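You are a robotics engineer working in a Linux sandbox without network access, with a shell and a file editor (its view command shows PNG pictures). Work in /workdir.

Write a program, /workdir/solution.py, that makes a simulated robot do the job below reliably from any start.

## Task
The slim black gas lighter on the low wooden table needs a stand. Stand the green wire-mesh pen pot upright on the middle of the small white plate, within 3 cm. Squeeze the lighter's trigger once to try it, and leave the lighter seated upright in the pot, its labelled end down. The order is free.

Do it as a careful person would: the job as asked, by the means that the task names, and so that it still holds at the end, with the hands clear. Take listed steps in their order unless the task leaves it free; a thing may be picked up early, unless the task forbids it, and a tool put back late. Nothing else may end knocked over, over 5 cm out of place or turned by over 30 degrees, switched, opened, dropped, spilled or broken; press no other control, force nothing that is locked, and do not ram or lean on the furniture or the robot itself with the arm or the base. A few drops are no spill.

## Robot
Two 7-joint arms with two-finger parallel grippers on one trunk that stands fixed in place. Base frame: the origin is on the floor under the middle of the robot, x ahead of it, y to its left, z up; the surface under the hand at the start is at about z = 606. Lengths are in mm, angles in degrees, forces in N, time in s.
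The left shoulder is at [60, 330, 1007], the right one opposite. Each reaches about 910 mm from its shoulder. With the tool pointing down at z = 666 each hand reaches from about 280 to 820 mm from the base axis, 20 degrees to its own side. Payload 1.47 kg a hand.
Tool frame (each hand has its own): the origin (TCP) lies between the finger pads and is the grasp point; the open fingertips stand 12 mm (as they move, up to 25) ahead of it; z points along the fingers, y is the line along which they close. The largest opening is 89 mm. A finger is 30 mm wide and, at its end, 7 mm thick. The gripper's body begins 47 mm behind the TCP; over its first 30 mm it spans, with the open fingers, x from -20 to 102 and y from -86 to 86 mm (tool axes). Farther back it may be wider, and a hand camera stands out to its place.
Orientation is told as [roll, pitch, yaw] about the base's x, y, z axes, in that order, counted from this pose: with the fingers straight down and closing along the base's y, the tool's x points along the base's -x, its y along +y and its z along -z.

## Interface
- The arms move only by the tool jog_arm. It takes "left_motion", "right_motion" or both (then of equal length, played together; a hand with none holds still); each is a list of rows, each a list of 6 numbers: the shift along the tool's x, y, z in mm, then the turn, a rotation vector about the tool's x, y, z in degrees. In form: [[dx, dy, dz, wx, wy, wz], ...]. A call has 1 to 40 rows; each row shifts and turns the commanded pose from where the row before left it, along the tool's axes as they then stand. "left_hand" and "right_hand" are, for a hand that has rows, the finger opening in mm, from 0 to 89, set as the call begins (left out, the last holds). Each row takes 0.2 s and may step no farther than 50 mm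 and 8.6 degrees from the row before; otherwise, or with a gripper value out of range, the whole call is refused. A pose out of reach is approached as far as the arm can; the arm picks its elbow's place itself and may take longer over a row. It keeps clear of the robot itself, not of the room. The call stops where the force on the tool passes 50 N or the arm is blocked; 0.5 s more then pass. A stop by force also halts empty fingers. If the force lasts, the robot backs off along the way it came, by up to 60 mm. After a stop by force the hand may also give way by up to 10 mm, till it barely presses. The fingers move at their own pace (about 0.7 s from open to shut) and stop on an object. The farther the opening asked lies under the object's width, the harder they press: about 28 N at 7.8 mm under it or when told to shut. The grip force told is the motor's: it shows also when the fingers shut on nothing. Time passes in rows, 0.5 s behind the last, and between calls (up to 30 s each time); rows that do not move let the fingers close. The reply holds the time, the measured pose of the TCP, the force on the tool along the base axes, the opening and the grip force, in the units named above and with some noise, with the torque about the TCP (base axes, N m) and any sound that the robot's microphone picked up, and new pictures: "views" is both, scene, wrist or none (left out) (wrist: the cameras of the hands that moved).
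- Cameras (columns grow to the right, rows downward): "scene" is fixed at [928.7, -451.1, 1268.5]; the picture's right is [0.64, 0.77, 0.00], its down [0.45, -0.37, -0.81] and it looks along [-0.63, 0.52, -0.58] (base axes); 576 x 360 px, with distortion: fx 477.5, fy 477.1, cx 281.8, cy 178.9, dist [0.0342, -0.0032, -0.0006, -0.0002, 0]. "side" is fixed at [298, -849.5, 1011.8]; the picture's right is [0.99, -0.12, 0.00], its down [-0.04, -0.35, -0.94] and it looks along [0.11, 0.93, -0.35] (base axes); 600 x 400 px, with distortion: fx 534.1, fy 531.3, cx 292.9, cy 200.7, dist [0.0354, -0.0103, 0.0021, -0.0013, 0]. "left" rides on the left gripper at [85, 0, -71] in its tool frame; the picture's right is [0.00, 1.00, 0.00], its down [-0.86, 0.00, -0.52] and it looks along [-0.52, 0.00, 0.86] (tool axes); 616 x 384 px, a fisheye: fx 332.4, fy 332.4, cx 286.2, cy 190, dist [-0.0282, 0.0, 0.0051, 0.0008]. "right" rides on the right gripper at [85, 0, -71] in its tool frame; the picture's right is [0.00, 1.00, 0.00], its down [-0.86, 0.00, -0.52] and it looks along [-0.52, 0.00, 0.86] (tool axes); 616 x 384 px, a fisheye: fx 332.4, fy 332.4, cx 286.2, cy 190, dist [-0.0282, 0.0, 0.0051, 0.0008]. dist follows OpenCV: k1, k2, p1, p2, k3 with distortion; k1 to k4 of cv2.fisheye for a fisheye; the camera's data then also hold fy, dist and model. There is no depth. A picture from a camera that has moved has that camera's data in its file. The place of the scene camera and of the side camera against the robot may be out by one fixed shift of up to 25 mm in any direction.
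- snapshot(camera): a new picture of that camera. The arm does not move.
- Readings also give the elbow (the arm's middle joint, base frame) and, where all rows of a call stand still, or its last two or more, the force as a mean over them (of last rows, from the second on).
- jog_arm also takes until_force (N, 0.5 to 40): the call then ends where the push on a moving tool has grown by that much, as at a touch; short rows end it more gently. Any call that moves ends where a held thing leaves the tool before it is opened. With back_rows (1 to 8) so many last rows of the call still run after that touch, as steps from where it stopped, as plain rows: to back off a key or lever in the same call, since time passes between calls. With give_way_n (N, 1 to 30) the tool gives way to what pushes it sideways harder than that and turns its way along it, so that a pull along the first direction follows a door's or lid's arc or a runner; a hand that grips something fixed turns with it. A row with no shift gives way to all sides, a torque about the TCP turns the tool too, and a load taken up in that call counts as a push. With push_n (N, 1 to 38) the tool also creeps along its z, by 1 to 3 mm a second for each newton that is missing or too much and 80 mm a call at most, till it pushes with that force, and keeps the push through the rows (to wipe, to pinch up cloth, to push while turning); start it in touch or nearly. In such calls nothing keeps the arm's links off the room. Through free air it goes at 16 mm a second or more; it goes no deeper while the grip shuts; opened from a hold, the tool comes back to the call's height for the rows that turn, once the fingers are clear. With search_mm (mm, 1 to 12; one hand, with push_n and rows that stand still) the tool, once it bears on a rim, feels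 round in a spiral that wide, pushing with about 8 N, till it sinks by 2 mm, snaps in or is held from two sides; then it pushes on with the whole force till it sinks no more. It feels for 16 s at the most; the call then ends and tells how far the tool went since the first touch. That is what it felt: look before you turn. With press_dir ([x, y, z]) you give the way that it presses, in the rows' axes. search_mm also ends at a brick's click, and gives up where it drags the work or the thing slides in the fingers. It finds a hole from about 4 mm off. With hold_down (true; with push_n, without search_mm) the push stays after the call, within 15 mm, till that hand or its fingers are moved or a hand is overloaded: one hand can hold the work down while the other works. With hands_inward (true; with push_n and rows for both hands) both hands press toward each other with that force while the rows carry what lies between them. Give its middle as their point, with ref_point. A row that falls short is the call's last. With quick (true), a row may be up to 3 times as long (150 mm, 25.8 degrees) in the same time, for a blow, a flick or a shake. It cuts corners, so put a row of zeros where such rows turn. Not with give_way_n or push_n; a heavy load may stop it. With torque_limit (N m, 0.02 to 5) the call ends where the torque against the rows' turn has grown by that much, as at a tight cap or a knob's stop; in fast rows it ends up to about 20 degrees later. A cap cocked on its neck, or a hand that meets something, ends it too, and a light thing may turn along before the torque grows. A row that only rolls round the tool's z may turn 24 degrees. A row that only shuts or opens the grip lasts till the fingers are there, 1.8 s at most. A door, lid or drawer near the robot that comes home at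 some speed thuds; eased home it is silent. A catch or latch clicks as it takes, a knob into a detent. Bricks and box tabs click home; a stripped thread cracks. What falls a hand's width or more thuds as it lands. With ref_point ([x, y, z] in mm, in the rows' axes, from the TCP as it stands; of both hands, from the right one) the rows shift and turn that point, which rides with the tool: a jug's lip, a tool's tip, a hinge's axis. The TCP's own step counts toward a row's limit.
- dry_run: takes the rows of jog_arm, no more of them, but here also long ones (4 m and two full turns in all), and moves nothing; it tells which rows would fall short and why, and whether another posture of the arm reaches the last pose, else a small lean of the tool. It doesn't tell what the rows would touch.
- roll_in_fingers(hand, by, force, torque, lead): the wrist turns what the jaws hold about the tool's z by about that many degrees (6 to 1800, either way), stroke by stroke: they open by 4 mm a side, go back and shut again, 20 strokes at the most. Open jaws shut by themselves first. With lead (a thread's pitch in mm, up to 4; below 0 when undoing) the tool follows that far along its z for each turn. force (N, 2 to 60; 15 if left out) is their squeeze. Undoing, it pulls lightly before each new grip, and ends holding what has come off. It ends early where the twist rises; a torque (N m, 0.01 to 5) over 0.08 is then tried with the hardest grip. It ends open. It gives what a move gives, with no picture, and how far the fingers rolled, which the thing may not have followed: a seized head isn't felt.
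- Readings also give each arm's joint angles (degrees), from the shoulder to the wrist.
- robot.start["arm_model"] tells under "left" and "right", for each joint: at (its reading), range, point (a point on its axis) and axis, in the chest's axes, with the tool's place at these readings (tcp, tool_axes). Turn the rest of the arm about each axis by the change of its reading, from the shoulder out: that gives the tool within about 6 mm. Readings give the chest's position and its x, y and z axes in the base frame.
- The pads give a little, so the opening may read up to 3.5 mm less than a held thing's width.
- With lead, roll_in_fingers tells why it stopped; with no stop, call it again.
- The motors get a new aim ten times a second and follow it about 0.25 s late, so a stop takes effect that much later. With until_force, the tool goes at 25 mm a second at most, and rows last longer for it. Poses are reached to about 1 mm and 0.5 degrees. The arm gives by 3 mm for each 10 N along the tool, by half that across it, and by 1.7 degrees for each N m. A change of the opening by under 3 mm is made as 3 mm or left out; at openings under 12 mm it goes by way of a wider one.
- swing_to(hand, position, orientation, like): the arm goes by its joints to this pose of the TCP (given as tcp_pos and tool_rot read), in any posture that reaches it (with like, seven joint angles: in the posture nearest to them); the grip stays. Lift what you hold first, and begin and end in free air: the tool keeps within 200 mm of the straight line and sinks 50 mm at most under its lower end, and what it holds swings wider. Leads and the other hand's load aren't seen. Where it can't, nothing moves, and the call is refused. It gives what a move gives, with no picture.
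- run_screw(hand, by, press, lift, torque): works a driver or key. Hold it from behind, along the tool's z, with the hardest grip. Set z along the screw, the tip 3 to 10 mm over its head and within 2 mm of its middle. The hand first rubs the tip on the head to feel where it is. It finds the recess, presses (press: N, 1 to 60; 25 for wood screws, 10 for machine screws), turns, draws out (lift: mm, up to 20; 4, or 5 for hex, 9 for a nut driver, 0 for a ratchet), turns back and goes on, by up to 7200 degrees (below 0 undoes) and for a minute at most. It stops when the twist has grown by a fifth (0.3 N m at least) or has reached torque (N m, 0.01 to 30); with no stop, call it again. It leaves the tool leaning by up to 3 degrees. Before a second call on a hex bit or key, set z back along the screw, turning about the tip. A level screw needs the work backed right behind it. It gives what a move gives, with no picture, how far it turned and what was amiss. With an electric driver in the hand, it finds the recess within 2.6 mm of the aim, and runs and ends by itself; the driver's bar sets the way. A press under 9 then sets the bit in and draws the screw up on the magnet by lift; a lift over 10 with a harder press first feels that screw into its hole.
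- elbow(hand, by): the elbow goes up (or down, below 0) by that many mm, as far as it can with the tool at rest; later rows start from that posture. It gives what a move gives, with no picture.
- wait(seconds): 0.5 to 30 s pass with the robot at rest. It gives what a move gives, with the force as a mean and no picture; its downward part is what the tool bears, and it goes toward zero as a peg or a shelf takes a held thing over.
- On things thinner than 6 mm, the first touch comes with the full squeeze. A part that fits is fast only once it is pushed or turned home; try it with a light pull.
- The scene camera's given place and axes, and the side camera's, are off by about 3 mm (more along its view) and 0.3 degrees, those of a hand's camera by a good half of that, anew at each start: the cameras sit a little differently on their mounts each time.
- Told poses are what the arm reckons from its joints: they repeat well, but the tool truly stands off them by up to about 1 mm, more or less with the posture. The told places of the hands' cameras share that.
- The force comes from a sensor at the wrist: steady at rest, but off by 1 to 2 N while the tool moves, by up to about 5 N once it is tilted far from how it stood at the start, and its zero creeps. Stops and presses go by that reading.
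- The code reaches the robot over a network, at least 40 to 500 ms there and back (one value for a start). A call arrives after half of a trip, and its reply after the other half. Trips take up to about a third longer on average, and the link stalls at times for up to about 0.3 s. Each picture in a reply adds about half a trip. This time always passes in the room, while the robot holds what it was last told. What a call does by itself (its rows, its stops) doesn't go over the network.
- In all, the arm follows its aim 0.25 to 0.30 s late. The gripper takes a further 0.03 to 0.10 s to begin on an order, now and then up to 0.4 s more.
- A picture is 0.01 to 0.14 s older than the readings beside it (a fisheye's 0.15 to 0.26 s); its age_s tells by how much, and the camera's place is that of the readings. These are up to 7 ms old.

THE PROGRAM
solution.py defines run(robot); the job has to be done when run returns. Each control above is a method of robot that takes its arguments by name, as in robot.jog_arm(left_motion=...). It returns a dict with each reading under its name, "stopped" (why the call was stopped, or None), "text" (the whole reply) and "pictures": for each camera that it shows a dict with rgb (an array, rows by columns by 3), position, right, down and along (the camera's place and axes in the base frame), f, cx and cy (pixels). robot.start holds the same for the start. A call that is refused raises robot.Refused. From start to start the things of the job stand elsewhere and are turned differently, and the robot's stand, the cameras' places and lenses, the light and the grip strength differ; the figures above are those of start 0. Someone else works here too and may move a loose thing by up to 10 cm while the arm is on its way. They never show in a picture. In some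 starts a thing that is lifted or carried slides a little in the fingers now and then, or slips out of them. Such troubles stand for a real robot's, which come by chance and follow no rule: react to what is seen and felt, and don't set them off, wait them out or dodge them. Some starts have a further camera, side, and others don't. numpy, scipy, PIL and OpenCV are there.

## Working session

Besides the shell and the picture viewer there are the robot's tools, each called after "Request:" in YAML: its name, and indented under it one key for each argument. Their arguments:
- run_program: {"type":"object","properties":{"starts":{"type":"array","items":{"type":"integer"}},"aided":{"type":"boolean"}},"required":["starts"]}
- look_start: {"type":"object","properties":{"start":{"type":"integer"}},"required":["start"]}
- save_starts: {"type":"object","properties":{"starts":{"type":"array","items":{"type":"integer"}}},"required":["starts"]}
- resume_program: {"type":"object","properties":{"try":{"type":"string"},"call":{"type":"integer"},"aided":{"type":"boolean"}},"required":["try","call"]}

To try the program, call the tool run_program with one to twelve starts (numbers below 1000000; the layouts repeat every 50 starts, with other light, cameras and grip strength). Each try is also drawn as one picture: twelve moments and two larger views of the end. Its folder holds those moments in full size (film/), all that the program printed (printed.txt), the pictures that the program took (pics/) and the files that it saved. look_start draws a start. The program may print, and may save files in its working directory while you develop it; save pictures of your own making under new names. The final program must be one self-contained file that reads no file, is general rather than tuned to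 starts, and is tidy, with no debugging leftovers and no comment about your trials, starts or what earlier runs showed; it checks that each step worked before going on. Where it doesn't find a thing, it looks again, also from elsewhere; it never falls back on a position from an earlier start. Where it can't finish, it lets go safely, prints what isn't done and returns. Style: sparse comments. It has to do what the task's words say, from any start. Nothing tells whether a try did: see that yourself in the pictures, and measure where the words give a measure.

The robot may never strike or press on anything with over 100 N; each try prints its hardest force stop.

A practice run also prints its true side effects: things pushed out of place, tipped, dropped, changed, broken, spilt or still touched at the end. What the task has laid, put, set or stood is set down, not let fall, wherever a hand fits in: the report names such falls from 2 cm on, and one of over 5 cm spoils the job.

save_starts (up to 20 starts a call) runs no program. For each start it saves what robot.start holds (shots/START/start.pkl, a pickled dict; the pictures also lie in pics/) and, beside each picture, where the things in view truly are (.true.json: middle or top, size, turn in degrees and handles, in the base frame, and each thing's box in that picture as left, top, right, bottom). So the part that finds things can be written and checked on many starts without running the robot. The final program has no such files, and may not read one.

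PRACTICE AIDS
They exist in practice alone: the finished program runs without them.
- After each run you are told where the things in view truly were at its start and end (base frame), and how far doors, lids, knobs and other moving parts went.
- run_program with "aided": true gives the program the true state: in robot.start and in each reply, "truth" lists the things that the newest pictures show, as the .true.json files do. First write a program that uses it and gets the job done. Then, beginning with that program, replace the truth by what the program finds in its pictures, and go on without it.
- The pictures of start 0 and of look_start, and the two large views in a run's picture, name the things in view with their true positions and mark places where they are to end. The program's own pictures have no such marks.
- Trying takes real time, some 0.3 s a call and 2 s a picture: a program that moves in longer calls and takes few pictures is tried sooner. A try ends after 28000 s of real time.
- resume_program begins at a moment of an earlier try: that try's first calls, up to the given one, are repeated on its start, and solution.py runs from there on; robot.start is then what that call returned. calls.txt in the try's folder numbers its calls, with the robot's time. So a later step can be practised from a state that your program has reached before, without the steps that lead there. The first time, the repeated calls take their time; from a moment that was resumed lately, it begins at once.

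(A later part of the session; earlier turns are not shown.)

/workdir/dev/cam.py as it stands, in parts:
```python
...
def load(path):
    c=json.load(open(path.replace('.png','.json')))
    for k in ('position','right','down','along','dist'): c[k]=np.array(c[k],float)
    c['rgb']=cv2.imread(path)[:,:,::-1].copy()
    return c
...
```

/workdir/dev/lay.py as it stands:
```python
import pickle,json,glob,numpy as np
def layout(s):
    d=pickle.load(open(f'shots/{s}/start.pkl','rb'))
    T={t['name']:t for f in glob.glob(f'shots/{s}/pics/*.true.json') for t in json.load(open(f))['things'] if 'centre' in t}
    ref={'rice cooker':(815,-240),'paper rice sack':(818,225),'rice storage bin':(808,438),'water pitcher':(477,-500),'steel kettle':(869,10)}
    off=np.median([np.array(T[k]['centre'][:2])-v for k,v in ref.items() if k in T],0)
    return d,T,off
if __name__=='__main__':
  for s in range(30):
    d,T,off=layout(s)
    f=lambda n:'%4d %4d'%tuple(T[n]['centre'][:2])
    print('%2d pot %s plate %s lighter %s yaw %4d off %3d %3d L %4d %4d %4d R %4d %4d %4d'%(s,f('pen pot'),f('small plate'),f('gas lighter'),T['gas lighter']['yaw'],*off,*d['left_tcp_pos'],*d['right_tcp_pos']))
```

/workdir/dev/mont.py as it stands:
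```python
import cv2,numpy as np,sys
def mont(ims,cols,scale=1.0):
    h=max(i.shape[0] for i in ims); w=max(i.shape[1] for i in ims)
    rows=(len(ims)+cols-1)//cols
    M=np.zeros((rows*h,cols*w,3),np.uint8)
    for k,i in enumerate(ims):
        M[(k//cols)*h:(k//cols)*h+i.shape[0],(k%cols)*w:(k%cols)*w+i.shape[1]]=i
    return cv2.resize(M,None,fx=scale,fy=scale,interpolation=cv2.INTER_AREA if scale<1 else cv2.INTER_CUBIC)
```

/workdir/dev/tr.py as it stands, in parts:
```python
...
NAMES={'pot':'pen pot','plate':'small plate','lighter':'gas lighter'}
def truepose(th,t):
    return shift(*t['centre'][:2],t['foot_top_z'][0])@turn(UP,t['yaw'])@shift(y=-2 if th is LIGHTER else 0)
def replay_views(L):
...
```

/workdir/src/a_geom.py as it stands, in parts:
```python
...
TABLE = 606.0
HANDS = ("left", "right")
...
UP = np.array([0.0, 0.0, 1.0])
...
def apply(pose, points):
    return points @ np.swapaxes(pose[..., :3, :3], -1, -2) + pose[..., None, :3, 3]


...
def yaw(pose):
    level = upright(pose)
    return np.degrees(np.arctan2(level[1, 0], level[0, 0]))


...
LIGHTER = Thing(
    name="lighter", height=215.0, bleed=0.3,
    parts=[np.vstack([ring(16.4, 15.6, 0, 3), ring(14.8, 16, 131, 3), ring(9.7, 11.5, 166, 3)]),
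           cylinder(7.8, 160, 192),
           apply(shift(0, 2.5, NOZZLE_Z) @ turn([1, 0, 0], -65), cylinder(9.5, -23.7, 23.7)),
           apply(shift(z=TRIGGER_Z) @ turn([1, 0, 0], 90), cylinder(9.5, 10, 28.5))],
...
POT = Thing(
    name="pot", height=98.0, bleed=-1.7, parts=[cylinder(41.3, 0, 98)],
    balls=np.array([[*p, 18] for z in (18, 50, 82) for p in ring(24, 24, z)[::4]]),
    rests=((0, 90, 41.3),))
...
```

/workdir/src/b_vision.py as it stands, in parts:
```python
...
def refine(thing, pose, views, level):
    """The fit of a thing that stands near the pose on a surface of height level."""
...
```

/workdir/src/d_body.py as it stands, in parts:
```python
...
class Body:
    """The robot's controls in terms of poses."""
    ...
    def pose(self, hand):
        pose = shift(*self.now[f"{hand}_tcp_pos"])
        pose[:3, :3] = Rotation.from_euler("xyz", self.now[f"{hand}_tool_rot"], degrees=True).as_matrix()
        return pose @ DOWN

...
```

```bash
cd /workdir && cat src/f_job.py
```

```text
# ---------------------------------------------------------------- the job

# Places for a hand to look from: x, y toward its own side, tilt.
LOOKOUTS = [(390, 190, -15), (540, 150, -15), (400, 320, -12), (330, 120, -25), (480, 260, 0), (600, 110, -30)]
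SEEN, SURE = 0.36, 0.55


class Job:
    def __init__(self, robot):
        self.body, self.room, self.mapped = Body(robot), None, False
        self.where, self.set_down = {}, set()
        self.squeezed, self.tries, self.slack = False, Counter(), 0
        self.hand = self.opening = self.load = self.sample_view = None

    def planner(self, hand, where=None):
        return Planner(self.body, hand, self.room, where or self.where, self.slack)

    # ---- looking

    def look(self):
        return [self.body.view(hand) for hand in HANDS]

    def level_at(self, thing, pose):
        support, rise = {POT: (PLATE, POT_SEAT), LIGHTER: (POT, POT_FLOOR)}.get(thing, (None, 0))
        if support in self.where and apart(pose, self.where[support]) < 30 and lean(self.where[support]) < 30:
            return self.where[support][2, 3] + rise
        return TABLE

    def seek(self, thing, views, near, known):
        """The best fit of the thing, if that is not the known one: standing elsewhere, or fallen."""
        found = best_of([known, find_standing(thing, views, near, partial(self.level_at, thing))])
        if found.quality >= SURE or thing is PLATE:
            return found
        fallen = [find_lying(thing, views, near)]
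        if found.hits:
            fallen.append(fit(thing, found.pose, views, ANYHOW, 20))
        if thing is LIGHTER and POT in self.where:
            fallen.append(find_leaning(self.where[POT], views))
        fallen = best_of(f for f in fallen if f.quality > max(0.45, 1.3 * found.quality) and lean(f.pose) > 8)
        return fallen if fallen.hits else found

    def locate(self, thing, views, anywhere=False):
        """Find the thing near where it was, or anywhere; False if it is not to be seen."""
        last, found, there = self.where.get(thing), best_of([]), False
        if last is not None:
            found = (refine(thing, last, views, self.level_at(thing, last)) if lean(last) < 8
                     else fit(thing, last, views, ANYHOW if lean(last) < 70 else ON_SUPPORT))
            there = (found.quality >= (SEEN if apart(found.pose, last) < 10 else SURE)) or fills(thing, last, views)
        if anywhere or not there:
            found = self.seek(thing, views, None if anywhere else last, found)
        if found.quality >= SEEN and found.hits >= 30:
            self.where[thing] = found.pose
            return True
        return there

    def locate_all(self, views, anywhere=False):
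        """Returns the things that are not to be seen."""
        return [thing for thing in (PLATE, POT, LIGHTER) if not self.locate(thing, views, anywhere)]

    def unseen(self, hand, goals):
        """For each pose of the open hand, how much of the things its camera would miss."""
        view, pose = self.sample_view[hand]
        groups = [balls_of(thing, place)[:, :3] for thing, place in self.where.items()]
        if PLATE in self.where:
            groups.append(balls_of(LIGHTER, self.where[PLATE])[:, :3])
        carried = pose @ np.linalg.inv(goals)
        return sum(1 - view.sample(view.open * np.float32(1), apply(carried, points)).mean(1) for points in groups)

    def go_to(self, hand, places):
        """Swing to one of the places, each x, y toward the hand's own side, tilt and cost."""
        side = self.body.arms[hand].side
        options = np.array([(*place, heading) for place in places for heading in (15, 0, -25, -50)])
        goals = np.array([tool([x, y * side, 965], heading * side, tilt) for x, y, tilt, _, heading in options])
        costs = options[:, 3] + np.abs(options[:, 4]) / 60 + 1.5 * self.unseen(hand, goals)
        return self.body.swing(hand, self.planner(hand).travel(goals, costs))

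    def park(self, hand):
        places = product((330, 400), (200, 270, 340), (-15, -3))
        if not self.go_to(hand, [(x, y, tilt, (340 - y) / 25) for x, y, tilt in places]):
            print(f"The {hand} arm finds no way aside.")

    def come_out(self, hand, place):
        """Leave the start, where the arm may be close to things not yet seen, for the first lookout."""
        now, side, (x, y, tilt) = self.body.pose(hand), self.body.arms[hand].side, place
        goals = np.array([tool([x + ahead, y * side, 965], heading, tilt)
                          for ahead, heading in product((0, 50), (0, 15, -15, 30, -30, 50, -50))])
        if now[2, 3] < 895 and apart(now, goals[0]) > 150:
            self.body.jog(hand, [shift(z=900 - now[2, 3]) @ now])
        self.body.swing(hand, self.planner(hand).draw_in(goals))

    def explore(self):
        """Look from one place after another till the room is mapped and all things are found."""
        views, self.mapped = [], False
        for count, place in enumerate(LOOKOUTS, 1):
            for hand in HANDS:
                if self.room:
                    self.go_to(hand, [(*place, 0)])
                else:
                    self.come_out(hand, place)
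            views += self.look()
            self.sample_view = self.sample_view or {
                hand: (view, self.body.pose(hand)) for hand, view in zip(HANDS, views)}
            missing = self.locate_all(views, anywhere=True)
            self.room = Room(views, list(self.where.items()))
            if count >= 3 and not missing:
                break
        self.mapped = True
        for hand in HANDS:
            self.park(hand)
        if missing:
            raise GiveUp("cannot find the " + " or the ".join(thing.name for thing in missing))

    def survey(self):
        if not self.mapped or self.locate_all(self.look()):
            self.explore()

    # ---- the state of the job

    def pot_on_plate(self):
        pot = self.where[POT]
        return POT in self.set_down and apart(pot, self.where[PLATE]) < 14 and lean(pot) < 7

    def lighter_in_pot(self):
        x, y, z = (np.linalg.inv(self.where[POT]) @ self.where[LIGHTER])[:3, 3]
        return np.hypot(x, y) < 36 and -10 < z < 60

    def lighter_seated(self):
        return LIGHTER in self.set_down and self.lighter_in_pot() and lean(self.where[LIGHTER]) < 7

    def undone(self):
        known = len(self.where) == len(THINGS)
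        steps = {"the pot is not on the plate": known and self.pot_on_plate(),
                 "the lighter is not seated in the pot": known and self.lighter_seated(),
                 "the trigger is not squeezed": self.squeezed}
        return [text for text, done in steps.items() if not done]

    # ---- moving things

    def space(self, thing, spots):
        """How far each spot on the table lies from everything but the thing."""
        others = [balls_of(other, pose) for other, pose in self.where.items() if other is not thing]
        return np.minimum(self.room.at(self.room.low, spots[:, :3, 3]),
                          nearest(spots[:, None, :3, 3], 0, np.vstack(others)))

    def aims(self, thing, support):
        """Poses to set the thing down in, on its support or else on the bare table, and their costs."""
        if support is None:
            spots = np.array([shift(x, y, TABLE) for x, y in product(range(370, 600, 35), range(-300, 310, 35))])
            way = np.linalg.norm(spots[:, :2, 3] - self.where[thing][:2, 3], axis=1) + np.abs(spots[:, 1, 3])
            spots = spots[np.argsort(way / 6 - np.minimum(self.space(thing, spots), 140))[[0, 4]]]
        else:
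            base = self.where[support]
            spots = [shift(*base[:2, 3], self.level_at(thing, base))]
        goals = np.array([spot @ turn(UP, angle) for spot in spots for angle in range(0, 360, 30)])
        costs = np.arange(len(goals)) // 12 * 1.5
        if support is POT and not self.squeezed:
            for i, goal in enumerate(goals[:6]):
                planners = [self.planner(hand, {**self.where, LIGHTER: goal}) for hand in HANDS]
                plans = [plan for one in planners for plan in one.approaches(LIGHTER, TRIGGER_GRASPS, swing=False)]
                costs[i::6] = min([plan.cost for plan in plans], default=50)
        return goals, costs, {POT: POT.height + 32, PLATE: CARRY[POT] - POT_SEAT, None: 20}[support]

    def approaches(self, hand, thing, grasps):
        """Ways to take hold, the best first; one that has been tried counts as worse."""
        plans = self.planner(hand).approaches(thing, grasps)
        for plan in plans:
            plan.cost += 3 * self.tries[hand, plan.grasp]
        return sorted(plans, key=lambda plan: plan.cost)

    def plan_pick(self, thing, grasps, support):
        """The best way to take hold that also lets the thing be carried to its goal."""
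        aims, options = self.aims(thing, support), []
        for hand in HANDS:
            plans = self.approaches(hand, thing, grasps)
            for batch in (plans[first:first + 14] for first in range(0, len(plans), 14)):
                carries = self.planner(hand).carries(
                    thing, np.array([plan.end for plan in batch]), np.linalg.inv([plan.grasp.pose for plan in batch]),
                    grasps[0].widths[1], *aims)
                options += [(plan.cost + carry.cost, plan) for plan, carry in zip(batch, carries)]
                if min(cost for cost, _ in options) < Planner.NO_WAY:
                    break
        cost, plan = min(options, key=lambda option: option[0], default=(np.inf, None))
        return plan if cost < Planner.NO_WAY else None

    def reach(self, thing, plan):
        """Bring the open fingers round the thing, checking on the way that it is still there."""
        body, hand = self.body, plan.hand
        planned = aim = self.where[thing] @ plan.grasp.aim
        self.hand, self.opening = hand, plan.grasp.opening
        self.tries[hand, plan.grasp] += 1
        if not body.swing(hand, [(plan.high, plan.posture)]):
            raise Retry(f"the {hand} arm cannot swing over the {thing.name}")
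        body.grip(hand, plan.grasp.opening)
        for _ in range(5):
            body.move(hand, [aim @ shift(z=-STANDOFF)], 6, until_force=6)
            if not self.locate(thing, self.look()):
                raise Retry(f"the {thing.name} is not to be seen under the hand")
            before, aim = aim, self.where[thing] @ plan.grasp.aim
            distance, angle = gap(planned, aim)
            if distance > 20 or angle > 25:
                raise Retry(f"the {thing.name} is not where it was")
            distance, angle = gap(before, aim)
            if distance < 2 and angle < 4:
                break
        body.move(hand, [aim], 5, until_force=6)

    def pick(self, thing, plan):
        self.reach(thing, plan)
        self.set_down.discard(thing)
        low, high = plan.grasp.widths
        if not low < self.body.grip(plan.hand, 0) < high:
            raise Retry(f"the fingers did not shut on the {thing.name}")
        held = np.linalg.inv(plan.grasp.pose)
        self.load = SimpleNamespace(thing=thing, grasp=plan.grasp, width=self.body.width(plan.hand),
                                    taken=held, held=held)

    def bear(self, poses, step):
        """Move the load, and see that it is still in the fingers."""
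        stopped = self.body.jog(self.hand, poses, step)
        self.feel_load()
        if stopped or gap(self.body.pose(self.hand), poses[-1])[0] > 6:
            raise Retry(f"the carry was cut short: {stopped or 'out of reach'}")

    def feel_load(self):
        if self.body.width(self.hand) < min(self.load.grasp.widths[0], self.load.width - 0.5):
            thing, self.load = self.load.thing, None
            raise Retry(f"the {thing.name} has slipped out of the fingers")

    def see_load(self, views):
        """Find how the load sits in the fingers: as it was taken, unless it has plainly slid."""
        pose, load = self.body.pose(self.hand), self.load
        pivot = load.grasp.pose[2, 3]
        found = fit(load.thing, pose @ load.taken, views, IN_HAND, 10, pivot)
        guesses = [pose @ shift(z=slide) @ turn([0, 1, 0], swing) @ load.taken
                   for slide, swing in product((0, 15), (-24, -12, 0, 12, 24))]
        slid = best_of(fit(load.thing, guess, views, SLID, 16, pivot) for guess in guesses)
        if slid.quality >= SEEN and slid.score > 1.2 * found.score and max(gap(found.pose, slid.pose)) > 6:
            found, load.taken = slid, np.linalg.inv(pose) @ slid.pose
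        if found.quality >= SEEN:
            load.held = np.linalg.inv(pose) @ found.pose
        self.where[load.thing] = pose @ load.held
        return found.quality >= SEEN

    def see_support(self, support, goal):
        """Look at the load and its support. Returns where the load has to be set down."""
        views, thing = self.look(), self.load.thing
        self.see_load(views)
        if support is POT:
            self.locate(PLATE, views)
        if support:
            if not self.locate(support, views):
                raise Retry(f"the {support.name} is not to be seen by the {thing.name}")
            if support is POT and not self.pot_on_plate():
                raise Retry("the pot no longer stands on the plate")
            goal = shift(*self.where[support][:2, 3], self.level_at(thing, self.where[support]))
        return shift(*goal[:3, 3]) @ turn(UP, yaw(self.where[thing]))

    def line_up(self, support, expected, hover):
        """Bring the load upright over its goal, which is returned; None if that has moved away."""
        for _ in range(4):
            goal = self.see_support(support, expected)
            if apart(goal, expected) > 25:
                break
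            place, over = self.where[self.load.thing], shift(z=hover) @ goal
            distance, angle = gap(place, over)
            if distance > 1.5 or angle > 1.2:
                self.bear([over @ np.linalg.inv(self.load.held)], 10)
            if apart(place, over) < 5 and angle < 2:
                return goal
        return None

    def carry(self, support):
        """Take the load over its support, or over bare table. Returns the pose to set it down in."""
        hand, load = self.hand, self.load
        for _ in range(4):
            goals, costs, hover = self.aims(load.thing, support)
            plan = self.planner(hand).carries(load.thing, self.body.joints(hand), load.held[None],
                                              load.width, goals, costs, hover)[0]
            if plan.cost >= Planner.NO_WAY:
                raise Retry(f"there is no way to carry the {load.thing.name}")
            self.bear(plan.poses[:3], 22)
            if support:
                moved = apart(self.see_support(support, plan.goal), plan.goal) > 15
                if gap(load.held @ load.grasp.pose, np.eye(4))[0] > 14:
                    raise Retry(f"the {load.thing.name} has slid in the fingers")
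                if moved:
                    continue
            self.bear(plan.poses[3:5], 22)
            goal = self.line_up(support, plan.goal, hover)
            if goal is not None:
                return goal
        raise Retry(f"the {load.thing.name} cannot be lined up")

    def straighten(self):
        """Bring the held lighter upright within the pot. Returns the pose to set it down in."""
        middle = shift(*self.where[POT][:2, 3], self.where[POT][2, 3] + POT_FLOOR)
        self.bear([shift(z=14) @ middle @ turn(UP, yaw(self.where[LIGHTER])) @ self.load.grasp.pose], 8)
        return self.line_up(None, middle, 14)

    def lower(self, goal):
        """Let the load down till it bears, and let go."""
        body, hand, load = self.body, self.hand, self.load
        end = goal @ np.linalg.inv(load.held)

        def height():
            return body.pose(hand)[2, 3] - end[2, 3]

        if height() > 18:
            body.jog(hand, [shift(z=12) @ end], 5, until_force=6)
        for _ in range(4):
            self.feel_load()
            before = height()
            if not body.jog(hand, [shift(z=-16) @ end], 1.5, until_force=3) or height() > before - 2:
                break
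        self.feel_load()
        if height() > 38:
            self.bear([shift(z=20) @ body.pose(hand)], 10)
            raise Retry(f"the {load.thing.name} meets something on its way down")
        body.grip(hand, self.opening)
        self.where[load.thing], self.load = goal, None

    def put_down(self):
        """Stand the load on the table, right where it is if there is room."""
        place = self.where[self.load.thing] = self.body.pose(self.hand) @ self.load.held
        here, goal = shift(*place[:2, 3], TABLE), None
        if lean(place) < 25 and self.space(self.load.thing, here[None])[0] > 45:
            goal = self.line_up(None, here, max(place[2, 3] - TABLE, 5))
        self.lower(self.carry(None) if goal is None else goal)

    def withdraw(self):
        """Back the opened fingers away and park the arm."""
        body, hand = self.body, self.hand
        high, short, now = way_in(body.pose(hand))
        if now[2, 3] < TRANSIT + 40:
            body.jog(hand, [short], 12)
            body.jog(hand, [high])
        body.grip(hand, 89)
        self.hand = None
        self.park(hand)

    def transfer(self, thing, grasps, support):
        """Set the thing on its support or on the bare table; False if there is no way."""
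        plan = self.plan_pick(thing, grasps, support)
        if not plan:
            return False
        askew = thing is LIGHTER and self.lighter_in_pot() and not self.lighter_seated()
        self.pick(thing, plan)
        goal = self.straighten() if askew else None
        self.lower(goal if support and goal is not None else self.carry(support))
        if support:
            self.set_down.add(thing)
        return True

    def squeeze(self):
        """Pinch the trigger against the lighter's back, once; False if there is no way."""
        plans = [plan for hand in HANDS for plan in self.approaches(hand, LIGHTER, TRIGGER_GRASPS)]
        if not plans:
            return False
        plan = min(plans, key=lambda plan: plan.cost)
        self.reach(LIGHTER, plan)
        self.tries["squeeze"] += 1
        width = self.body.grip(plan.hand, 34)
        self.squeezed = "click" in self.body.now["text"] or 41 < width < 46.5
        self.body.grip(plan.hand, plan.grasp.opening)
        return True

    def ways_on(self):
        """The next step, and after it those that could make room for it."""
        lighter, pot = self.where[LIGHTER], self.where[POT]
        if lean(pot) > 45:
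            raise GiveUp("the pot has fallen over")
        seat, *aside = (partial(self.transfer, LIGHTER, *how)
                        for how in ((NOZZLE_GRASPS, POT), (NOZZLE_GRASPS, None), (BODY_GRASPS, None)))
        if lean(lighter) > 35:
            return aside[1:]
        if self.pot_on_plate():
            return [self.squeeze, seat] if self.lighter_seated() else [seat, *aside]
        if self.lighter_in_pot() or apart(lighter, self.where[PLATE]) < 90:
            return aside
        return [partial(self.transfer, POT, RIM_GRASPS, support) for support in (PLATE, None)] + aside

    def advance(self):
        """Take the next step. Each time it is barred, the berth round the clutter narrows a little."""
        ways = self.ways_on()
        if ways[0]():
            return
        self.slack += 6
        if self.slack > 36:
            raise GiveUp("there is no safe way to take hold")
        if not any(way() for way in ways):
            self.mapped = False
            raise Retry("no way is free")

    def let_go(self):
        """Set down what the hand still holds and take the hand away."""
        if self.load:
            try:
                self.put_down()
            except Retry as why:
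                print(f"Letting go here: {why}.")
        if self.load:
            self.body.jog(self.hand, [shift(z=-OVER_RIM - 10) @ self.body.pose(self.hand)], 4.2, until_force=4)
            self.load = None
        if self.hand:
            if self.body.width(self.hand) < self.opening - 3:
                self.body.grip(self.hand, self.opening)
            self.withdraw()

    def work(self):
        for rounds_left in reversed(range(30)):
            try:
                self.let_go()
                self.survey()
                if not self.undone() or not rounds_left:
                    return
                if self.tries["squeeze"] >= 3 and not self.squeezed:
                    raise GiveUp("the trigger does not give")
                self.advance()
            except (Retry, self.body.robot.Refused) as why:
                print(f"Looking again: {why}.")


def run(robot):
    job = Job(robot)
    try:
        job.work()
    except GiveUp as why:
        print(f"Stopping: {why}.")
    undone = job.undone()
    print("Not done: " + "; ".join(undone) + "." if undone else "The job is done.")
```

```bash
cd /workdir && cat dev/lg.sh; cat dev/wrap.py dev/trace.py; cat dev/scan.py; ls runs/017_start74 runs/017_start74/pics | head -60; tail -50 runs/017_start74/printed.txt | cut -c1-220
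```

```text
#!/bin/bash
# condensed log
sed 's/ J \[[^]]*\]//; s/  */ /g; s/locate True//; s/, /,/g; s/jog_a //; s/stopped in row.*changed.*/TOUCH/; s/ ([0-9]\.[0-9]s)//; s/\[\([-0-9,]*\)\]/\1/; s/ lean 0.0//; s/ tilt 0 / /' /workdir/runs/$1/log.txt | cut -c1-${2:-125}


import sys as _sys, pickle as _pickle, time as _time, traceback as _tb
class _Spy:
    def __init__(s, robot):
        s._r, s.start, s.Refused, s.log = robot, robot.start, robot.Refused, [('start', {}, robot.start)]
    def __getattr__(s, name):
        def call(**kw):
            try:
                rep = getattr(s._r, name)(**kw)
            except s._r.Refused as e:
                s.log.append((name, kw, str(e))); print('   REFUSED', name, e); raise
            s.log.append((name, kw, rep))
            if name != 'snapshot':
                h = kw.get('hand') or ('left' if 'left_motion' in kw else 'right')
                extra = [l for l in rep['text'].split('\n') if l and not l.startswith(('left_', 'right_', 'chest', 'time', 'stops so far', 'hardest')) and 'joints allow' not in l]
                print('   #%d t%.0f %s %s' % (len(s.log) - 1, rep['time_s'], name[:5], h[0]), np.round(rep[h + '_tcp_pos']).astype(int).tolist(), 'J', np.round(rep[h + '_joint angles']).astype(int).tolist(), 'w', rep[h + '_width'], 'F', rep[h + '_ft_force'], *extra)
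            return rep
        return call
_run = run
def run(robot):
    global SPY
    out = _sys.stdout; _sys.stdout = open('log.txt', 'w'); SPY = _Spy(robot); t0 = _time.process_time()
    try:
        _run(SPY)
    except Exception:
        print(_tb.format_exc()); print('CRASH')
    finally:
        print('cpu %.0f s, %d calls' % (_time.process_time() - t0, len(SPY.log)))
        _sys.stdout.close(); _sys.stdout = out
        for _, _, rep in SPY.log:
            if isinstance(rep, dict):
                for c in [c for c in rep.get('pictures', {}) if c not in HANDS]: del rep['pictures'][c]
        _pickle.dump(SPY.log, open('log.pkl', 'wb'))
    print(*[l[:150] for l in open('log.txt').read().split('\n') if l and not l.startswith(' ')][-5:], sep='\n')

_NAMES = {'pot': 'pen pot', 'plate': 'small plate', 'lighter': 'gas lighter'}
def _truth(thing):
    for _, _, rep in SPY.log[::-1][:3]:
        for t in (rep.get('truth') or []) if isinstance(rep, dict) else []:
            if t['name'] == _NAMES[thing.name] and 'centre' in t: return t
def _desc(thing, pose):
    if pose is None: return 'none'
    c = apply(pose, np.array([[0, 2 if thing is LIGHTER else 0, thing.height / 2]]))[0]; t = _truth(thing)
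    s = '%s at %s lean %.1f' % (thing.name, np.round(c).astype(int).tolist(), lean(pose))
    if t: s += ' | err %s tilt %s' % (np.round(c - t['centre'], 1).tolist(), t['tilt']) + (' dyaw %.0f' % ((yaw(pose) - t['yaw'] + 180) % 360 - 180) if thing is LIGHTER else '')
    return s
_Q = []
_fit = fit
def fit(*a, **k):
    f = _fit(*a, **k); _Q.append(f); return f
def _qual(pose):
    return [' q%.2f h%.0f n%d' % (f.quality, f.hits, len(_Q)) for f in _Q if f.pose is pose] or [' best q%.2f n%d' % (max(f.quality for f in _Q), len(_Q))]
def _wrap(cls, name, after):
    old = getattr(cls, name)
    def new(self, *a, **k):
        t0 = _time.process_time(); r = old(self, *a, **k); print(' ', name, after(self, r, *a), '(%.1fs)' % (_time.process_time() - t0)); return r
    setattr(cls, name, new)
def _loc(s, r, th, v, *a):
    o = '%s %s%s' % (r, _desc(th, s.where.get(th)), _qual(s.where.get(th))[0]); _Q.clear(); return o
def _see(s, r, v):
    th = s.load.thing; o = '%s %s best q%.2f n%d slid %s' % (r, _desc(th, s.where[th]), max(f.quality for f in _Q), len(_Q), np.round(gap(np.eye(4), s.load.held @ s.load.grasp.pose), 1)); _Q.clear(); return o
_wrap(Job, 'locate', _loc); _wrap(Job, 'see_load', _see)
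_wrap(Job, 'plan_pick', lambda s, r, th, g, sup: '%s->%s ' % (th.name, sup and sup.name) + ('%s cost %.1f tilt %.0f' % (r.hand, r.cost, 180 - lean(r.high)) if r else 'NONE'))
import sys,re,ast,glob,numpy as np
for f in [g for a in sys.argv[1:] for g in sorted(glob.glob(f'runs/{a}/log.txt'))]:
    out=[]
    for l in open(f):
        l=l.rstrip(); s=re.sub(r' J \[[^]]*\]','',l); s=re.sub(' +',' ',s).replace(', ',',')
        m=re.search(r'err (\[[^]]*\])',l); q=re.search(r' q([0-9.]+)',l); e=np.abs(ast.literal_eval(m.group(1))).max() if m else 0
        touch='stopped' in l and not re.search(r' w ([0-9]|2[0-3])\.\d ',l)
        if e>4.5 or (q and float(q.group(1))<.42) or touch or 'leant' in l or 'reach' in l or 'REFUSED' in l or 'NONE' in l or 'False' in l or 'heard' in l and not re.search(r' w 4[4-6]\.',l) or (l and not l.startswith(' ') and not l.startswith(('cpu','The job'))): out.append(s[:150])
    print(f[5:-8],*out,sep='\n')
runs/017_start74:
calls.txt
film
film.png
log.pkl
log.txt
pics
printed.txt
solution.py

runs/017_start74/pics:
000_left.json
000_left.png
000_right.json
000_right.png
000_scene.json
000_scene.png
000_side.json
000_side.png
004_left.json
004_left.png
005_right.json
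005_right.png
009_left.json
009_left.png
010_right.json
010_right.png
015_left.json
015_left.png
016_right.json
016_right.png
024_left.json
024_left.png
025_right.json
025_right.png
031_left.json
031_left.png
032_right.json
032_right.png
034_left.json
034_left.png
035_right.json
035_right.png
048_left.json
048_left.png
049_right.json
049_right.png
054_left.json
054_left.png
056_right.json
056_right.png
058_left.json
058_left.png
059_right.json
059_right.png
064_left.json
064_left.png
065_right.json
065_right.png
068_left.json
The job is done.
cpu 17 s, 93 calls
```

```bash
cd /workdir && dev/lg.sh 017_start74 150 | tail -60; for r in 017_start77 017_start78 017_start103 017_start110 017_start112; do echo == $r; dev/lg.sh $r 150 | tail -16 | head -9; done
```

```text
 #34 t67 r 486,166,769 w 36.4 F [-0.1,-0.1,0.2]
 #35 t70 r 487,168,920 w 36.4 F [0.0,-0.1,0.1]
 #36 t71 r 486,167,920 w 88.8 F [0.4,-0.1,0.1]
 #37 t74 swing r 330,-340,965 w 88.8 F [0.1,-0.2,0.1]
  plate at 517,151,616 | err [-1.9,1.2,0.2] q0.92 h154 n1
  pot at 517,150,664 lean 0.6 | err [-1.8,0.1,0.1] tilt 1 q0.66 h163 n1
  lighter at 641,156,713 | err [-2.8,0.3,-0.5] dyaw 4 q0.63 h143 n8
 plan_pick lighter->pot left cost 3.5 tilt 30
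 #40 t82 swing l 615,141,920 w 88.8 F [-0.3,0.1,0.2]
 #41 t84 l 615,141,920 w 52.0 F [-0.3,0.1,0.1]
 #42 t87 l 615,141,856 w 52.0 F [0.0,-0.1,-0.1]
  lighter at 642,155,714 lean 0.1 | err [-2.4,-1.0,-0.5] dyaw -1 q0.81 h144 n8
 #45 t90 l 614,142,857 w 52.0 F [0.1,0.1,-0.1]
  lighter at 642,155,713 lean 0.1 | err [-2.4,-0.9,-0.5] dyaw -0 q0.79 h140 n8
 #48 t94 l 643,155,804 w 52.0 F [-0.3,0.0,-0.1]
 #49 t96 l 643,155,804 w 21.6 F [-0.4,0.1,0.1]
 #50 t97 l 638,155,824 w 21.6 F [0.0,0.0,-1.3]
 see_load True lighter at 636,155,732 lean 0.6 | err [-3.9,-2.1,-0.9] dyaw -1 best q0.79 n11 slid [2.3 0.6]
  plate at 520,155,616 | err [1.4,5.0,0.0] q0.86 h72 n1
  pot at 519,152,663 lean 0.5 | err [-0.1,1.7,-0.7] tilt 1 q0.55 h73 n1
 #53 t102 l 520,151,947 w 21.6 F [-0.2,-0.2,-1.0]
 see_load True lighter at 519,151,856 lean 0.5 | err [-1.5,-1.2,-0.1] dyaw -1 best q0.71 n11 slid [1. 0.5]
  plate at 520,155,616 | err [1.4,5.0,0.0] q0.86 h73 n1
  pot at 519,152,663 lean 0.5 | err [0.2,1.8,-0.7] tilt 1 q0.47 h73 n1
 #56 t103 l 521,153,948 w 21.6 F [-0.5,-0.1,-1.3]
 #57 t109 l 522,152,828 w 21.6 F [0.0,0.1,-1.2]
 #58 t112 l 522,153,817 w 21.6 F [-0.2,0.1,-0.1] TOUCH
 #59 t113 l 522,153,817 w 21.6 F [-0.1,0.0,0.2] TOUCH
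 #60 t114 l 522,153,817 w 52.0 F [-0.3,-0.3,-0.1]
 #61 t117 l 495,138,869 w 52.0 F [-0.2,-0.2,0.3]
 #62 t118 l 495,139,920 w 52.0 F [-0.1,0.1,0.3]
 #63 t120 l 495,139,920 w 88.8 F [-0.4,-0.2,0.1]
 #64 t126 swing l 400,340,965 w 88.8 F [-0.1,-0.4,0.1]
  plate at 517,151,616 | err [-2.3,0.7,0.2] q0.81 h152 n1
  pot at 517,149,664 lean 0.5 | err [-2.2,-0.5,0.1] q0.59 h134 n1
  lighter at 520,153,727 lean 1.0 | err [-2.9,-0.5,1.0] dyaw -2 q0.74 h94 n8
 #67 t129 swing r 536,104,920 w 88.8 F [0.1,-0.1,-0.1]
 #68 t131 r 536,104,920 w 74.8 F [0.1,-0.1,0.0]
 #69 t137 r 537,104,790 w 74.8 F [-0.1,-0.1,0.1]
  lighter at 526,144,725 lean 2.9 | err [2.8,-9.2,-1.3] dyaw -15 q0.68 h102 n8
 #72 t141 r 530,95,789 w 74.8 F [0.1,0.3,0.0]
  lighter at 524,146,726 lean 1.8 | err [0.6,-7.3,-0.4] dyaw 6 q0.70 h110 n8
 #75 t146 r 545,100,789 w 74.8 F [0.1,-0.1,0.0]
  lighter at 525,146,724 lean 2.4 | err [2.5,-7.2,-1.6] dyaw -11 q0.63 h95 n8
 #78 t150 r 533,97,788 w 74.8 F [0.0,0.1,-0.1]
  lighter at 524,145,726 lean 1.8 | err [1.4,-8.4,-0.4] dyaw 4 q0.66 h106 n8
 #81 t154 r 545,100,789 w 74.8 F [0.0,0.0,0.1]
  lighter at 525,146,724 lean 2.4 | err [2.3,-6.9,-1.5] dyaw -11 q0.63 h96 n8
 #84 t159 r 518,140,750 w 74.8 F [0.0,0.1,0.0]
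 #85 t161 r 518,140,750 w 46.8 F [0.5,0.3,0.6] heard: click
 #86 t162 r 518,140,750 w 74.8 F [0.0,0.1,0.0]
 #87 t164 r 533,97,789 w 74.8 F [0.0,0.0,0.0]
 #88 t166 r 532,97,920 w 74.8 F [-0.1,0.1,-0.2]
 #89 t168 r 532,98,920 w 88.8 F [-0.2,0.0,-0.2]
 #90 t170 swing r 330,-340,966 w 88.8 F [0.2,0.1,0.1]
  plate at 516,151,616 | err [-2.6,0.9,0.2] q0.82 h153 n1
  pot at 517,150,664 lean 0.6 | err [-2.3,-0.3,0.1] q0.57 h130 n1
  lighter at 521,153,727 lean 1.2 | err [-2.5,-0.1,1.1] dyaw -3 q0.79 h99 n8
The job is done.
cpu 17 s,93 calls
== 017_start77
 #68 t131 swing l 548,123,920 w 88.8 F [-0.1,0.7,0.1]
 #69 t132 l 547,123,920 w 74.9 F [-0.2,0.7,0.1]
 #70 t138 l 548,124,786 w 74.9 F [-0.3,0.7,0.0]
  lighter at 580,84,725 lean 3.0 | err [-3.2,3.4,-1.5] tilt 1 dyaw 2 q0.77 h103 n8
 #73 t143 l 571,83,750 w 74.9 F [-0.3,0.6,0.0]
 #74 t144 l 571,83,750 w 45.6 F [0.1,0.9,0.2] heard: click
 #75 t146 l 571,83,750 w 74.9 F [-0.2,0.5,0.0]
 #76 t148 l 547,122,790 w 74.9 F [-0.2,0.6,0.0]
 #77 t150 l 547,122,920 w 74.9 F [-0.3,0.7,-0.2]
== 017_start78
 #65 t123 swing r 320,-34,920 w 88.7 F [-2.2,-1.1,0.4]
 #66 t124 r 320,-35,920 w 74.9 F [-2.2,-1.1,0.4]
 #67 t130 r 320,-33,786 w 74.9 F [-2.2,-0.9,0.5]
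  lighter at 272,-12,725 lean 0.8 | err [-1.8,3.7,-1.1] tilt 1 dyaw -5 q0.67 h134 n8
 #70 t135 r 280,-7,750 w 74.9 F [-2.0,-0.9,0.4]
 #71 t136 r 280,-7,750 w 46.4 F [-2.2,-0.9,1.2] heard: click
 #72 t138 r 280,-7,750 w 75.2 F [-2.0,-0.7,0.2]
 #73 t140 r 319,-35,786 w 75.2 F [-2.4,-0.9,0.0]
 #74 t142 r 318,-34,920 w 75.2 F [-2.3,-0.8,0.2]
== 017_start103
 #114 t239 l 353,-152,777 w 74.8 F [2.1,0.3,-0.6]
  lighter at 344,-206,725 lean 0.9 | err [2.4,3.5,-1.1] tilt 1 dyaw -3 q0.78 h142 n8
 #117 t242 l 354,-149,779 w 74.8 F [1.8,0.0,-0.4]
  lighter at 344,-206,725 lean 0.8 | err [2.5,3.4,-1.2] tilt 1 dyaw -4 q0.78 h151 n8
 #120 t246 l 353,-202,749 w 74.8 F [1.7,0.2,-0.5]
 #121 t248 l 353,-203,749 w 46.0 F [1.5,0.1,0.3] heard: click
 #122 t249 l 353,-203,749 w 74.8 F [1.8,0.4,-0.5]
 #123 t252 l 356,-150,778 w 74.8 F [2.2,0.3,-0.5]
 #124 t254 l 356,-150,919 w 74.8 F [2.0,0.3,-0.4]
== 017_start110
 #68 t141 l 439,55,777 w 74.9 F [0.4,0.2,0.5]
  lighter at 488,76,724 lean 4.0 | err [-2.8,-0.8,-2.3] tilt 3 dyaw 3 q0.72 h122 n8
 #71 t143 l 439,51,780 w 74.9 F [0.2,0.2,0.4]
  lighter at 488,76,724 lean 4.1 | err [-2.7,-0.9,-2.1] tilt 3 dyaw 4 q0.78 h127 n8
 #74 t148 l 481,82,749 w 74.9 F [0.1,0.2,0.4]
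 #75 t149 l 481,82,749 w 46.4 F [0.4,-0.2,0.5] heard: click
 #76 t151 l 481,82,749 w 74.9 F [0.2,0.2,0.4]
 #77 t153 l 440,51,780 w 74.9 F [0.2,0.3,0.1]
 #78 t155 l 440,50,919 w 74.9 F [0.3,0.1,0.2]
== 017_start112
 #68 t150 r 407,66,787 w 74.8 F [-0.4,0.6,-0.1]
  lighter at 448,35,728 lean 0.9 | err [-0.6,1.9,1.6] dyaw -1 q0.76 h92 n8
 #71 t152 r 410,72,789 w 74.8 F [-0.6,0.9,-0.3]
  lighter at 448,36,728 lean 0.7 | err [-1.4,2.8,1.9] dyaw -2 q0.72 h82 n8
 #74 t157 r 449,45,753 w 74.8 F [-0.4,0.9,-0.2]
 #75 t159 r 449,45,753 w 45.6 F [-0.2,0.9,0.2] heard: click
 #76 t160 r 449,45,753 w 74.8 F [-0.2,1.2,-0.4]
 #77 t163 r 409,71,790 w 74.8 F [0.0,0.9,-0.4]
 #78 t165 r 410,72,920 w 74.8 F [-0.2,1.1,-0.6]
```

```bash
cd /workdir && cat dev/inhand.py; cat dev/base.py; cat dev/ed.py; cat runs/017_start74/calls.txt | tail -32 | cut -c1-140
```

```text
exec(open('dev/tr.py').read().split("if __name__")[0]); exec(open('src/e_plan.py').read()); exec(open('src/f_job.py').read())
np.set_printoptions(precision=0,suppress=True,linewidth=160)
def cases(run):
    L=pickle.load(open(f'{run}/log.pkl','rb')); vs={v.call:v for v in replay_views(L)}; job=None; T={}
    for i,(n,k,r) in enumerate(L):
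        if isinstance(r,str): continue
        if n=='snapshot':
            T.update({t['name']:t for t in r.get('truth') or [] if 'centre' in t})
            if job and k['camera']=='right' and i-1 in vs: yield i,job,[vs[i-1],vs[i]],T[NAMES[job.load.thing.name]]
            continue
        w=k.get('left_hand',k.get('right_hand'))
        if w: job=None
        if w==0 and T:
            h='left' if 'left_hand' in k else 'right'; job=Job.__new__(Job); job.body=Body.__new__(Body); job.body.now=r; job.hand=h; job.where={}
            th=POT if r[h+'_width']<14 else LIGHTER; t=T[NAMES[th.name]]
            if t['tilt']>4: job=None; continue
            loc=np.linalg.inv(truepose(th,t))@job.body.pose(h)
            if th is POT: loc=turn(UP,90-np.degrees(np.arctan2(loc[1,3],loc[0,3])))@loc
            g=min(RIM_GRASPS if th is POT else NOZZLE_GRASPS,key=lambda g:sum(gap(loc,g.aim))); held=np.linalg.inv(g.pose)
            job.load=SimpleNamespace(thing=th,grasp=g,taken=held,held=held)
        if job: job.body.now=r
E=[]
for run in sys.argv[1:]:
    for i,job,V,t in cases(run):
        th=job.load.thing; job.see_load(V); P=job.where[th]; e=apply(P,np.array([[0,2*(th is LIGHTER),th.height/2]]))[0]-t['centre']
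        dy=(yaw(P)-t['yaw']+180)%360-180 if th is LIGHTER else 0; E.append([th is POT,np.hypot(*e[:2]),abs(e[2]),abs(lean(P)-t['tilt']),abs(dy)])
        if E[-1][1]>5.5 or E[-1][2]>4 or E[-1][3]>1.6 or abs(dy)>5: print(run[5:],i,th.name,e,'lean %.1f/%d dyaw %.0f'%(lean(P),t['tilt'],dy),'slid',np.array(gap(job.load.held@job.load.grasp.pose,np.eye(4))))
E=np.array(E); np.set_printoptions(precision=2); print(len(E),'pot',E[E[:,0]==1,1:].mean(0),'lighter',E[E[:,0]==0,1:].mean(0))
import numpy as np, cv2, pickle
from scipy.spatial.transform import Rotation as Rot
R0 = np.diag([-1., 1., -1.])
def rot_of(rpy): return Rot.from_euler('xyz', rpy, degrees=True).as_matrix() @ R0
def frame(heading, tilt): return rot_of([0, -tilt, heading])
def rows_between(p0, r0, p1, r1, step=40., turn=7.):
    w = Rot.from_matrix(r0.T @ r1).as_rotvec()
    n = int(max(1, np.ceil(np.linalg.norm(p1-p0)/step), np.ceil(np.degrees(np.linalg.norm(w))/turn)))
    out = []
    for i in range(n):
        r = r0 @ Rot.from_rotvec(w*i/n).as_matrix()
        out.append([*map(float, r.T @ (p1-p0)/n), *map(float, np.degrees(w)/n)])
    return out
class Bot:
    def __init__(s, robot):
        s.r = robot; s.last = robot.start
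    def pose(s, h): return np.array(s.last[h+'_tcp_pos']), rot_of(s.last[h+'_tool_rot'])
    def move(s, h, p, R, width=None, step=40., views=None, **kw):
        rows = rows_between(*s.pose(h), np.array(p, float), R, step)
        while rows:
            a = {h+'_motion': rows[:40]}; rows = rows[40:]
            if width is not None: a[h+'_hand'] = width
            if views and not rows: a['views'] = views
            s.last = s.r.jog_arm(**a, **kw)
        q, Q = s.pose(h)
        print(h, 'to', np.round(p), 'err', np.round(q-p, 1), round(np.degrees(Rot.from_matrix(Q.T@R).magnitude()), 1), s.last['stopped'], 'J', s.last[h+'_joint angles'], 'E', s.last[h+'_elbow'], 'F', s.last[h+'_ft_force'], 'w', s.last[h+'_width'], s.last[h+'_gripper_force'])
        return s.last
    def grip(s, h, w, n=3, **kw):
        s.last = s.r.jog_arm(**{h+'_motion': [[0]*6]*n, h+'_hand': w}, **kw)
        print('grip', w, s.last[h+'_width'], s.last[h+'_gripper_force'], s.last[h+'_ft_force'], s.last['stopped'], [l for l in s.last['text'].split('\n') if not l.startswith(('left', 'right', 'chest', 'time'))])
        return s.last
def thing(rep, name):
    for t in rep['truth']:
        if t['name'] == name and 'centre' in t: return t
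A,B,C,D,P,J=['/workdir/src/'+f for f in ('a_geom.py','b_vision.py','c_room.py','d_body.py','e_plan.py','f_job.py')]
def sub(f,old,new):
    s=open(f).read(); assert s.count(old)==1,(f,s.count(old),old); open(f,'w').write(s.replace(old,new))
def cut(f,a,b,new):
    s=open(f).read(); i=s.index(a); j=s.index(b,i) if b else len(s); open(f,'w').write(s[:i]+new+s[j:])
61 116.7 s jog_arm
62 118.1 s jog_arm
63 119.8 s jog_arm
64 125.8 s swing_to
65 125.9 s snapshot
66 126.1 s snapshot
67 129.2 s swing_to
68 130.6 s jog_arm
69 136.9 s jog_arm
70 137.0 s snapshot
71 137.1 s snapshot
72 140.7 s jog_arm
73 140.8 s snapshot
74 140.9 s snapshot
75 145.7 s jog_arm
76 145.8 s snapshot
77 145.9 s snapshot
78 150.1 s jog_arm
79 150.2 s snapshot
80 150.3 s snapshot
81 154.3 s jog_arm
82 154.3 s snapshot
83 154.5 s snapshot
84 159.1 s jog_arm
85 160.7 s jog_arm
86 162.3 s jog_arm
87 164.5 s jog_arm
88 166.3 s jog_arm
89 167.7 s jog_arm
90 170.3 s swing_to
91 170.4 s snapshot
92 170.5 s snapshot
```

```bash
cd /workdir && cat dev/tr.py | head -50; cat > dev/t14.py <<'E'
exec(open('dev/tr.py').read().split("if __name__")[0]); exec(open('src/e_plan.py').read()); exec(open('src/f_job.py').read())
np.set_printoptions(precision=1,suppress=True,linewidth=160)
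R={}
for run in sys.argv[1:]:
    L=pickle.load(open(f'{run}/log.pkl','rb')); vs={v.call:v for v in replay_views(L)}; T={}; survey=None; now=None; Ts=None
    for i,(n,k,r) in enumerate(L):
        if isinstance(r,str): continue
        if n!='snapshot': now=r; last=(n,k); continue
        T.update({t['name']:t for t in r.get('truth') or [] if 'centre' in t})
        if k['camera']!='right' or i-1 not in vs or not T: continue
        V=[vs[i-1],vs[i]]; w={h:now[h+'_width'] for h in HANDS}
        if min(w.values())>85: survey=V; Ts=dict(T); continue
        h=min(w,key=w.get)
        kind={36:'rim',52:'nozzle',75:'trigger'}.get(int(round(w[h]))) or {37:'rim'}.get(int(round(w[h])))
        if not kind or last[1].get('until_force')!=6: continue
        th=POT if kind=='rim' else LIGHTER; t=T[NAMES[th.name]]; ts=Ts[NAMES[th.name]]
        if t['tilt']>6 or np.linalg.norm(np.subtract(t['centre'],ts['centre']))>3: continue
        true=truepose(th,t); level=TABLE if true[2,3]<TABLE+4 else true[2,3]
        first=refine(th,true,survey,level); a=refine(th,first.pose,V,level); b=refine(th,a.pose,V+survey,level)
        body=Body.__new__(Body); body.now=now; P=body.pose(h); z={'rim':90,'nozzle':180,'trigger':125}[kind]
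        out=[]
        for f in (first,a,b):
            c=apply(f.pose,np.array([[0,2*(th is LIGHTER),th.height/2]]))[0]-t['centre']
            if t['tilt']<1: c=apply(f.pose,UP[None]*z)[0]-apply(true,UP[None]*z)[0]
            out.append(np.r_[c@P[:3,:3],(yaw(f.pose)-t['yaw']+180)%360-180 if th is LIGHTER else 0,10*f.quality])
        R.setdefault(kind,[]).append(out)
        if kind=='trigger': print(run[5:],i,*out)
for k,v in R.items():
    v=np.abs(v); print(k,len(v)); print(np.hstack([v.mean(0),v.max(0)[:,:4],v.min(0)[:,4:]]))
E
python dev/t14.py runs/01[0127]_*
```

```text
import sys,pickle,json,glob,time; sys.path.insert(0,'dev')
from mont import *
from lay import layout
for f in ('a_geom','b_vision','c_room','d_body'): exec(open(f'src/{f}.py').read())
NAMES={'pot':'pen pot','plate':'small plate','lighter':'gas lighter'}
def truepose(th,t):
    return shift(*t['centre'][:2],t['foot_top_z'][0])@turn(UP,t['yaw'])@shift(y=-2 if th is LIGHTER else 0)
def replay_views(L):
    class R: start=L[0][2]
    b=Body(R); out=[]
    for i,(n,kw,rep) in enumerate(L):
        if isinstance(rep,str): continue
        if n=='snapshot':
            b.robot=SimpleNamespace(snapshot=lambda camera:rep); v=b.view(kw['camera']); v.rgb=rep['pictures'][kw['camera']]['rgb']; v.call=i; v.hand=kw['camera']; v.truth=rep.get('truth'); v.tcp=b.pose(v.hand); out.append(v)
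        else: b.now=rep
    return out
def showroom(room,off):
    im=np.zeros(room.tall.shape+(3,),np.uint8); im[:]=(60,110,160); im[room.low<=0]=(150,150,0); im[room.tall<=0]=(200,200,200)
    im=cv2.resize(im,None,fx=2,fy=2,interpolation=cv2.INTER_NEAREST)
    P=lambda x,y:(int((y+off[1]+900)/2.5),int((x+off[0]+300)/2.5))
    for x0,y0,x1,y1 in ((608,350,1008,525),(630,-367,1000,-112),(740,157,896,293),(270,-640,1050,537)): cv2.rectangle(im,P(x0,y0),P(x1,y1),(0,0,255),1)
    cv2.circle(im,P(477,-500),22,(0,0,255),1); cv2.circle(im,P(869,10),38,(0,0,255),1)
    return im[130:,60:-60]
def draw(v,items,sc=1):
    im=np.ascontiguousarray(v.rgb[:,:,::-1]).copy(); im[~v.open]=im[~v.open]//2+[70,0,70]
    im=cv2.resize(im,None,fx=sc,fy=sc,interpolation=cv2.INTER_CUBIC)
    for th,T in items:
        if T is None: continue
        p,n=outline(th,T,v.eye,3.)
        for u in (v.project(p)+.5)*sc-.5: cv2.circle(im,(int(u[0]*8),int(u[1]*8)),6,(0,255,255),-1,cv2.LINE_AA,3)
    return im
if __name__=='__main__':
    L=pickle.load(open('runs/008_start60/log.pkl','rb')); vs=replay_views(L); d,T,off=layout(10)
    placed=[(th,truepose(th,T[NAMES[th.name]])) for th in THINGS]
    ims=[showroom(Room(vs[:2],[]),off)]+[showroom(Room(vs[:n],placed),off) for n in (2,4,6)]
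    for s in (11,19,28,3,7,18,23,26):
        d,T,off=layout(s); placed=[(th,truepose(th,T[NAMES[th.name]])) for th in THINGS]
        vs=replay_views([('start',{},d)]+[('snapshot',{'camera':h},d) for h in HANDS]); ims.append(showroom(Room(vs,placed),off))
    cv2.imwrite('v/a.png',mont(ims,4,0.6))
017_start103 116 [-0.6  3.1  1.1 -1.2  7.1] [ 2.5  2.4 -2.6 -2.7  7.7] [ 1.5  2.7 -1.1 -2.3  7.7]
017_start103 119 [-0.6  3.2  1.  -1.2  7.1] [ 2.6  2.3 -2.3 -3.4  7.8] [ 1.7  2.8 -1.2 -2.9  7.7]
017_start110 70 [ 2.3 -0.2  1.7 -0.5  7.4] [ 3.5  0.5 -1.4 -0.5  7.3] [ 2.7  0.4  0.9 -1.   7.5]
017_start110 73 [ 2.2 -0.3  1.8 -0.5  7.4] [ 3.2  0.6 -1.   4.4  7.8] [2.5 0.4 1.  0.  7.8]
017_start112 70 [-0.6  0.8 -0.9  1.4  7.9] [ 0.5 -1.6 -2.3 -1.4  7.5] [ 0.3 -1.1 -2.1 -0.8  8.1]
017_start112 73 [-0.5  0.9 -0.8  1.4  7.9] [ 0.1 -1.7 -3.3 -1.8  7.2] [ 0.2 -1.2 -2.5 -1.   8. ]
017_start74 71 [-1.1  2.7  0.6 -3.1  7.5] [  6.2   1.8  -5.1 -15.1   6.8] [  2.9   2.3  -1.3 -14.7   6.7]
017_start74 74 [-0.7  2.9  0.  -3.1  7.5] [ 4.3  1.3 -4.2  7.3  7. ] [ 2.4  2.2 -2.3  7.   6.9]
017_start74 77 [-1.2  2.6  0.8 -3.1  7.5] [  4.8   1.8  -3.1 -11.    6.3] [  1.5   2.2   0.4 -11.8   6.9]
017_start74 80 [-0.8  2.9  0.2 -3.1  7.5] [ 5.4  1.4 -5.4  4.5  6.6] [ 2.2  2.3 -2.4 10.1  6.4]
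017_start74 83 [-1.2  2.6  0.8 -3.1  7.5] [  4.8   1.8  -2.9 -11.5   6.3] [  1.5   2.1   0.4 -11.7   6.8]
017_start77 72 [ 3.  -0.6 -2.1  0.3  6.2] [ 3.9 -1.  -2.8  2.1  7.7] [ 4.4 -0.9 -2.9  2.2  6.9]
017_start78 69 [-0.1 -0.1  2.7 -2.   7.3] [-1.3 -2.2  3.5 -4.6  6.7] [-0.6 -1.7  3.6 -4.1  7.1]
rim 8
[[1.4 2.2 0.2 0.  7.1 2.5 5.4 0.5 0.  6.6]
 [1.9 0.8 0.2 0.  6.8 2.8 1.8 0.5 0.  5.6]
 [1.7 0.8 0.2 0.  7.2 2.6 1.6 0.4 0.  6.4]]
nozzle 14
[[  1.6   2.2   0.7  16.1   6.9   4.    3.3   2.2 102.    4.3]
 [  1.5   0.8   1.1   2.    6.9   3.4   1.7   3.9   5.8   5.5]
 [  1.4   1.    0.6   1.4   7.2   3.3   2.3   1.4   3.    5.6]]
trigger 13
[[ 1.1  1.8  1.1  1.8  7.4  3.   3.2  2.7  3.1  6.2]
 [ 3.3  1.6  3.1  5.4  7.1  6.2  2.4  5.4 15.1  6.3]
 [ 1.9  1.7  1.7  5.3  7.2  4.4  2.8  3.6 14.7  6.4]]
```

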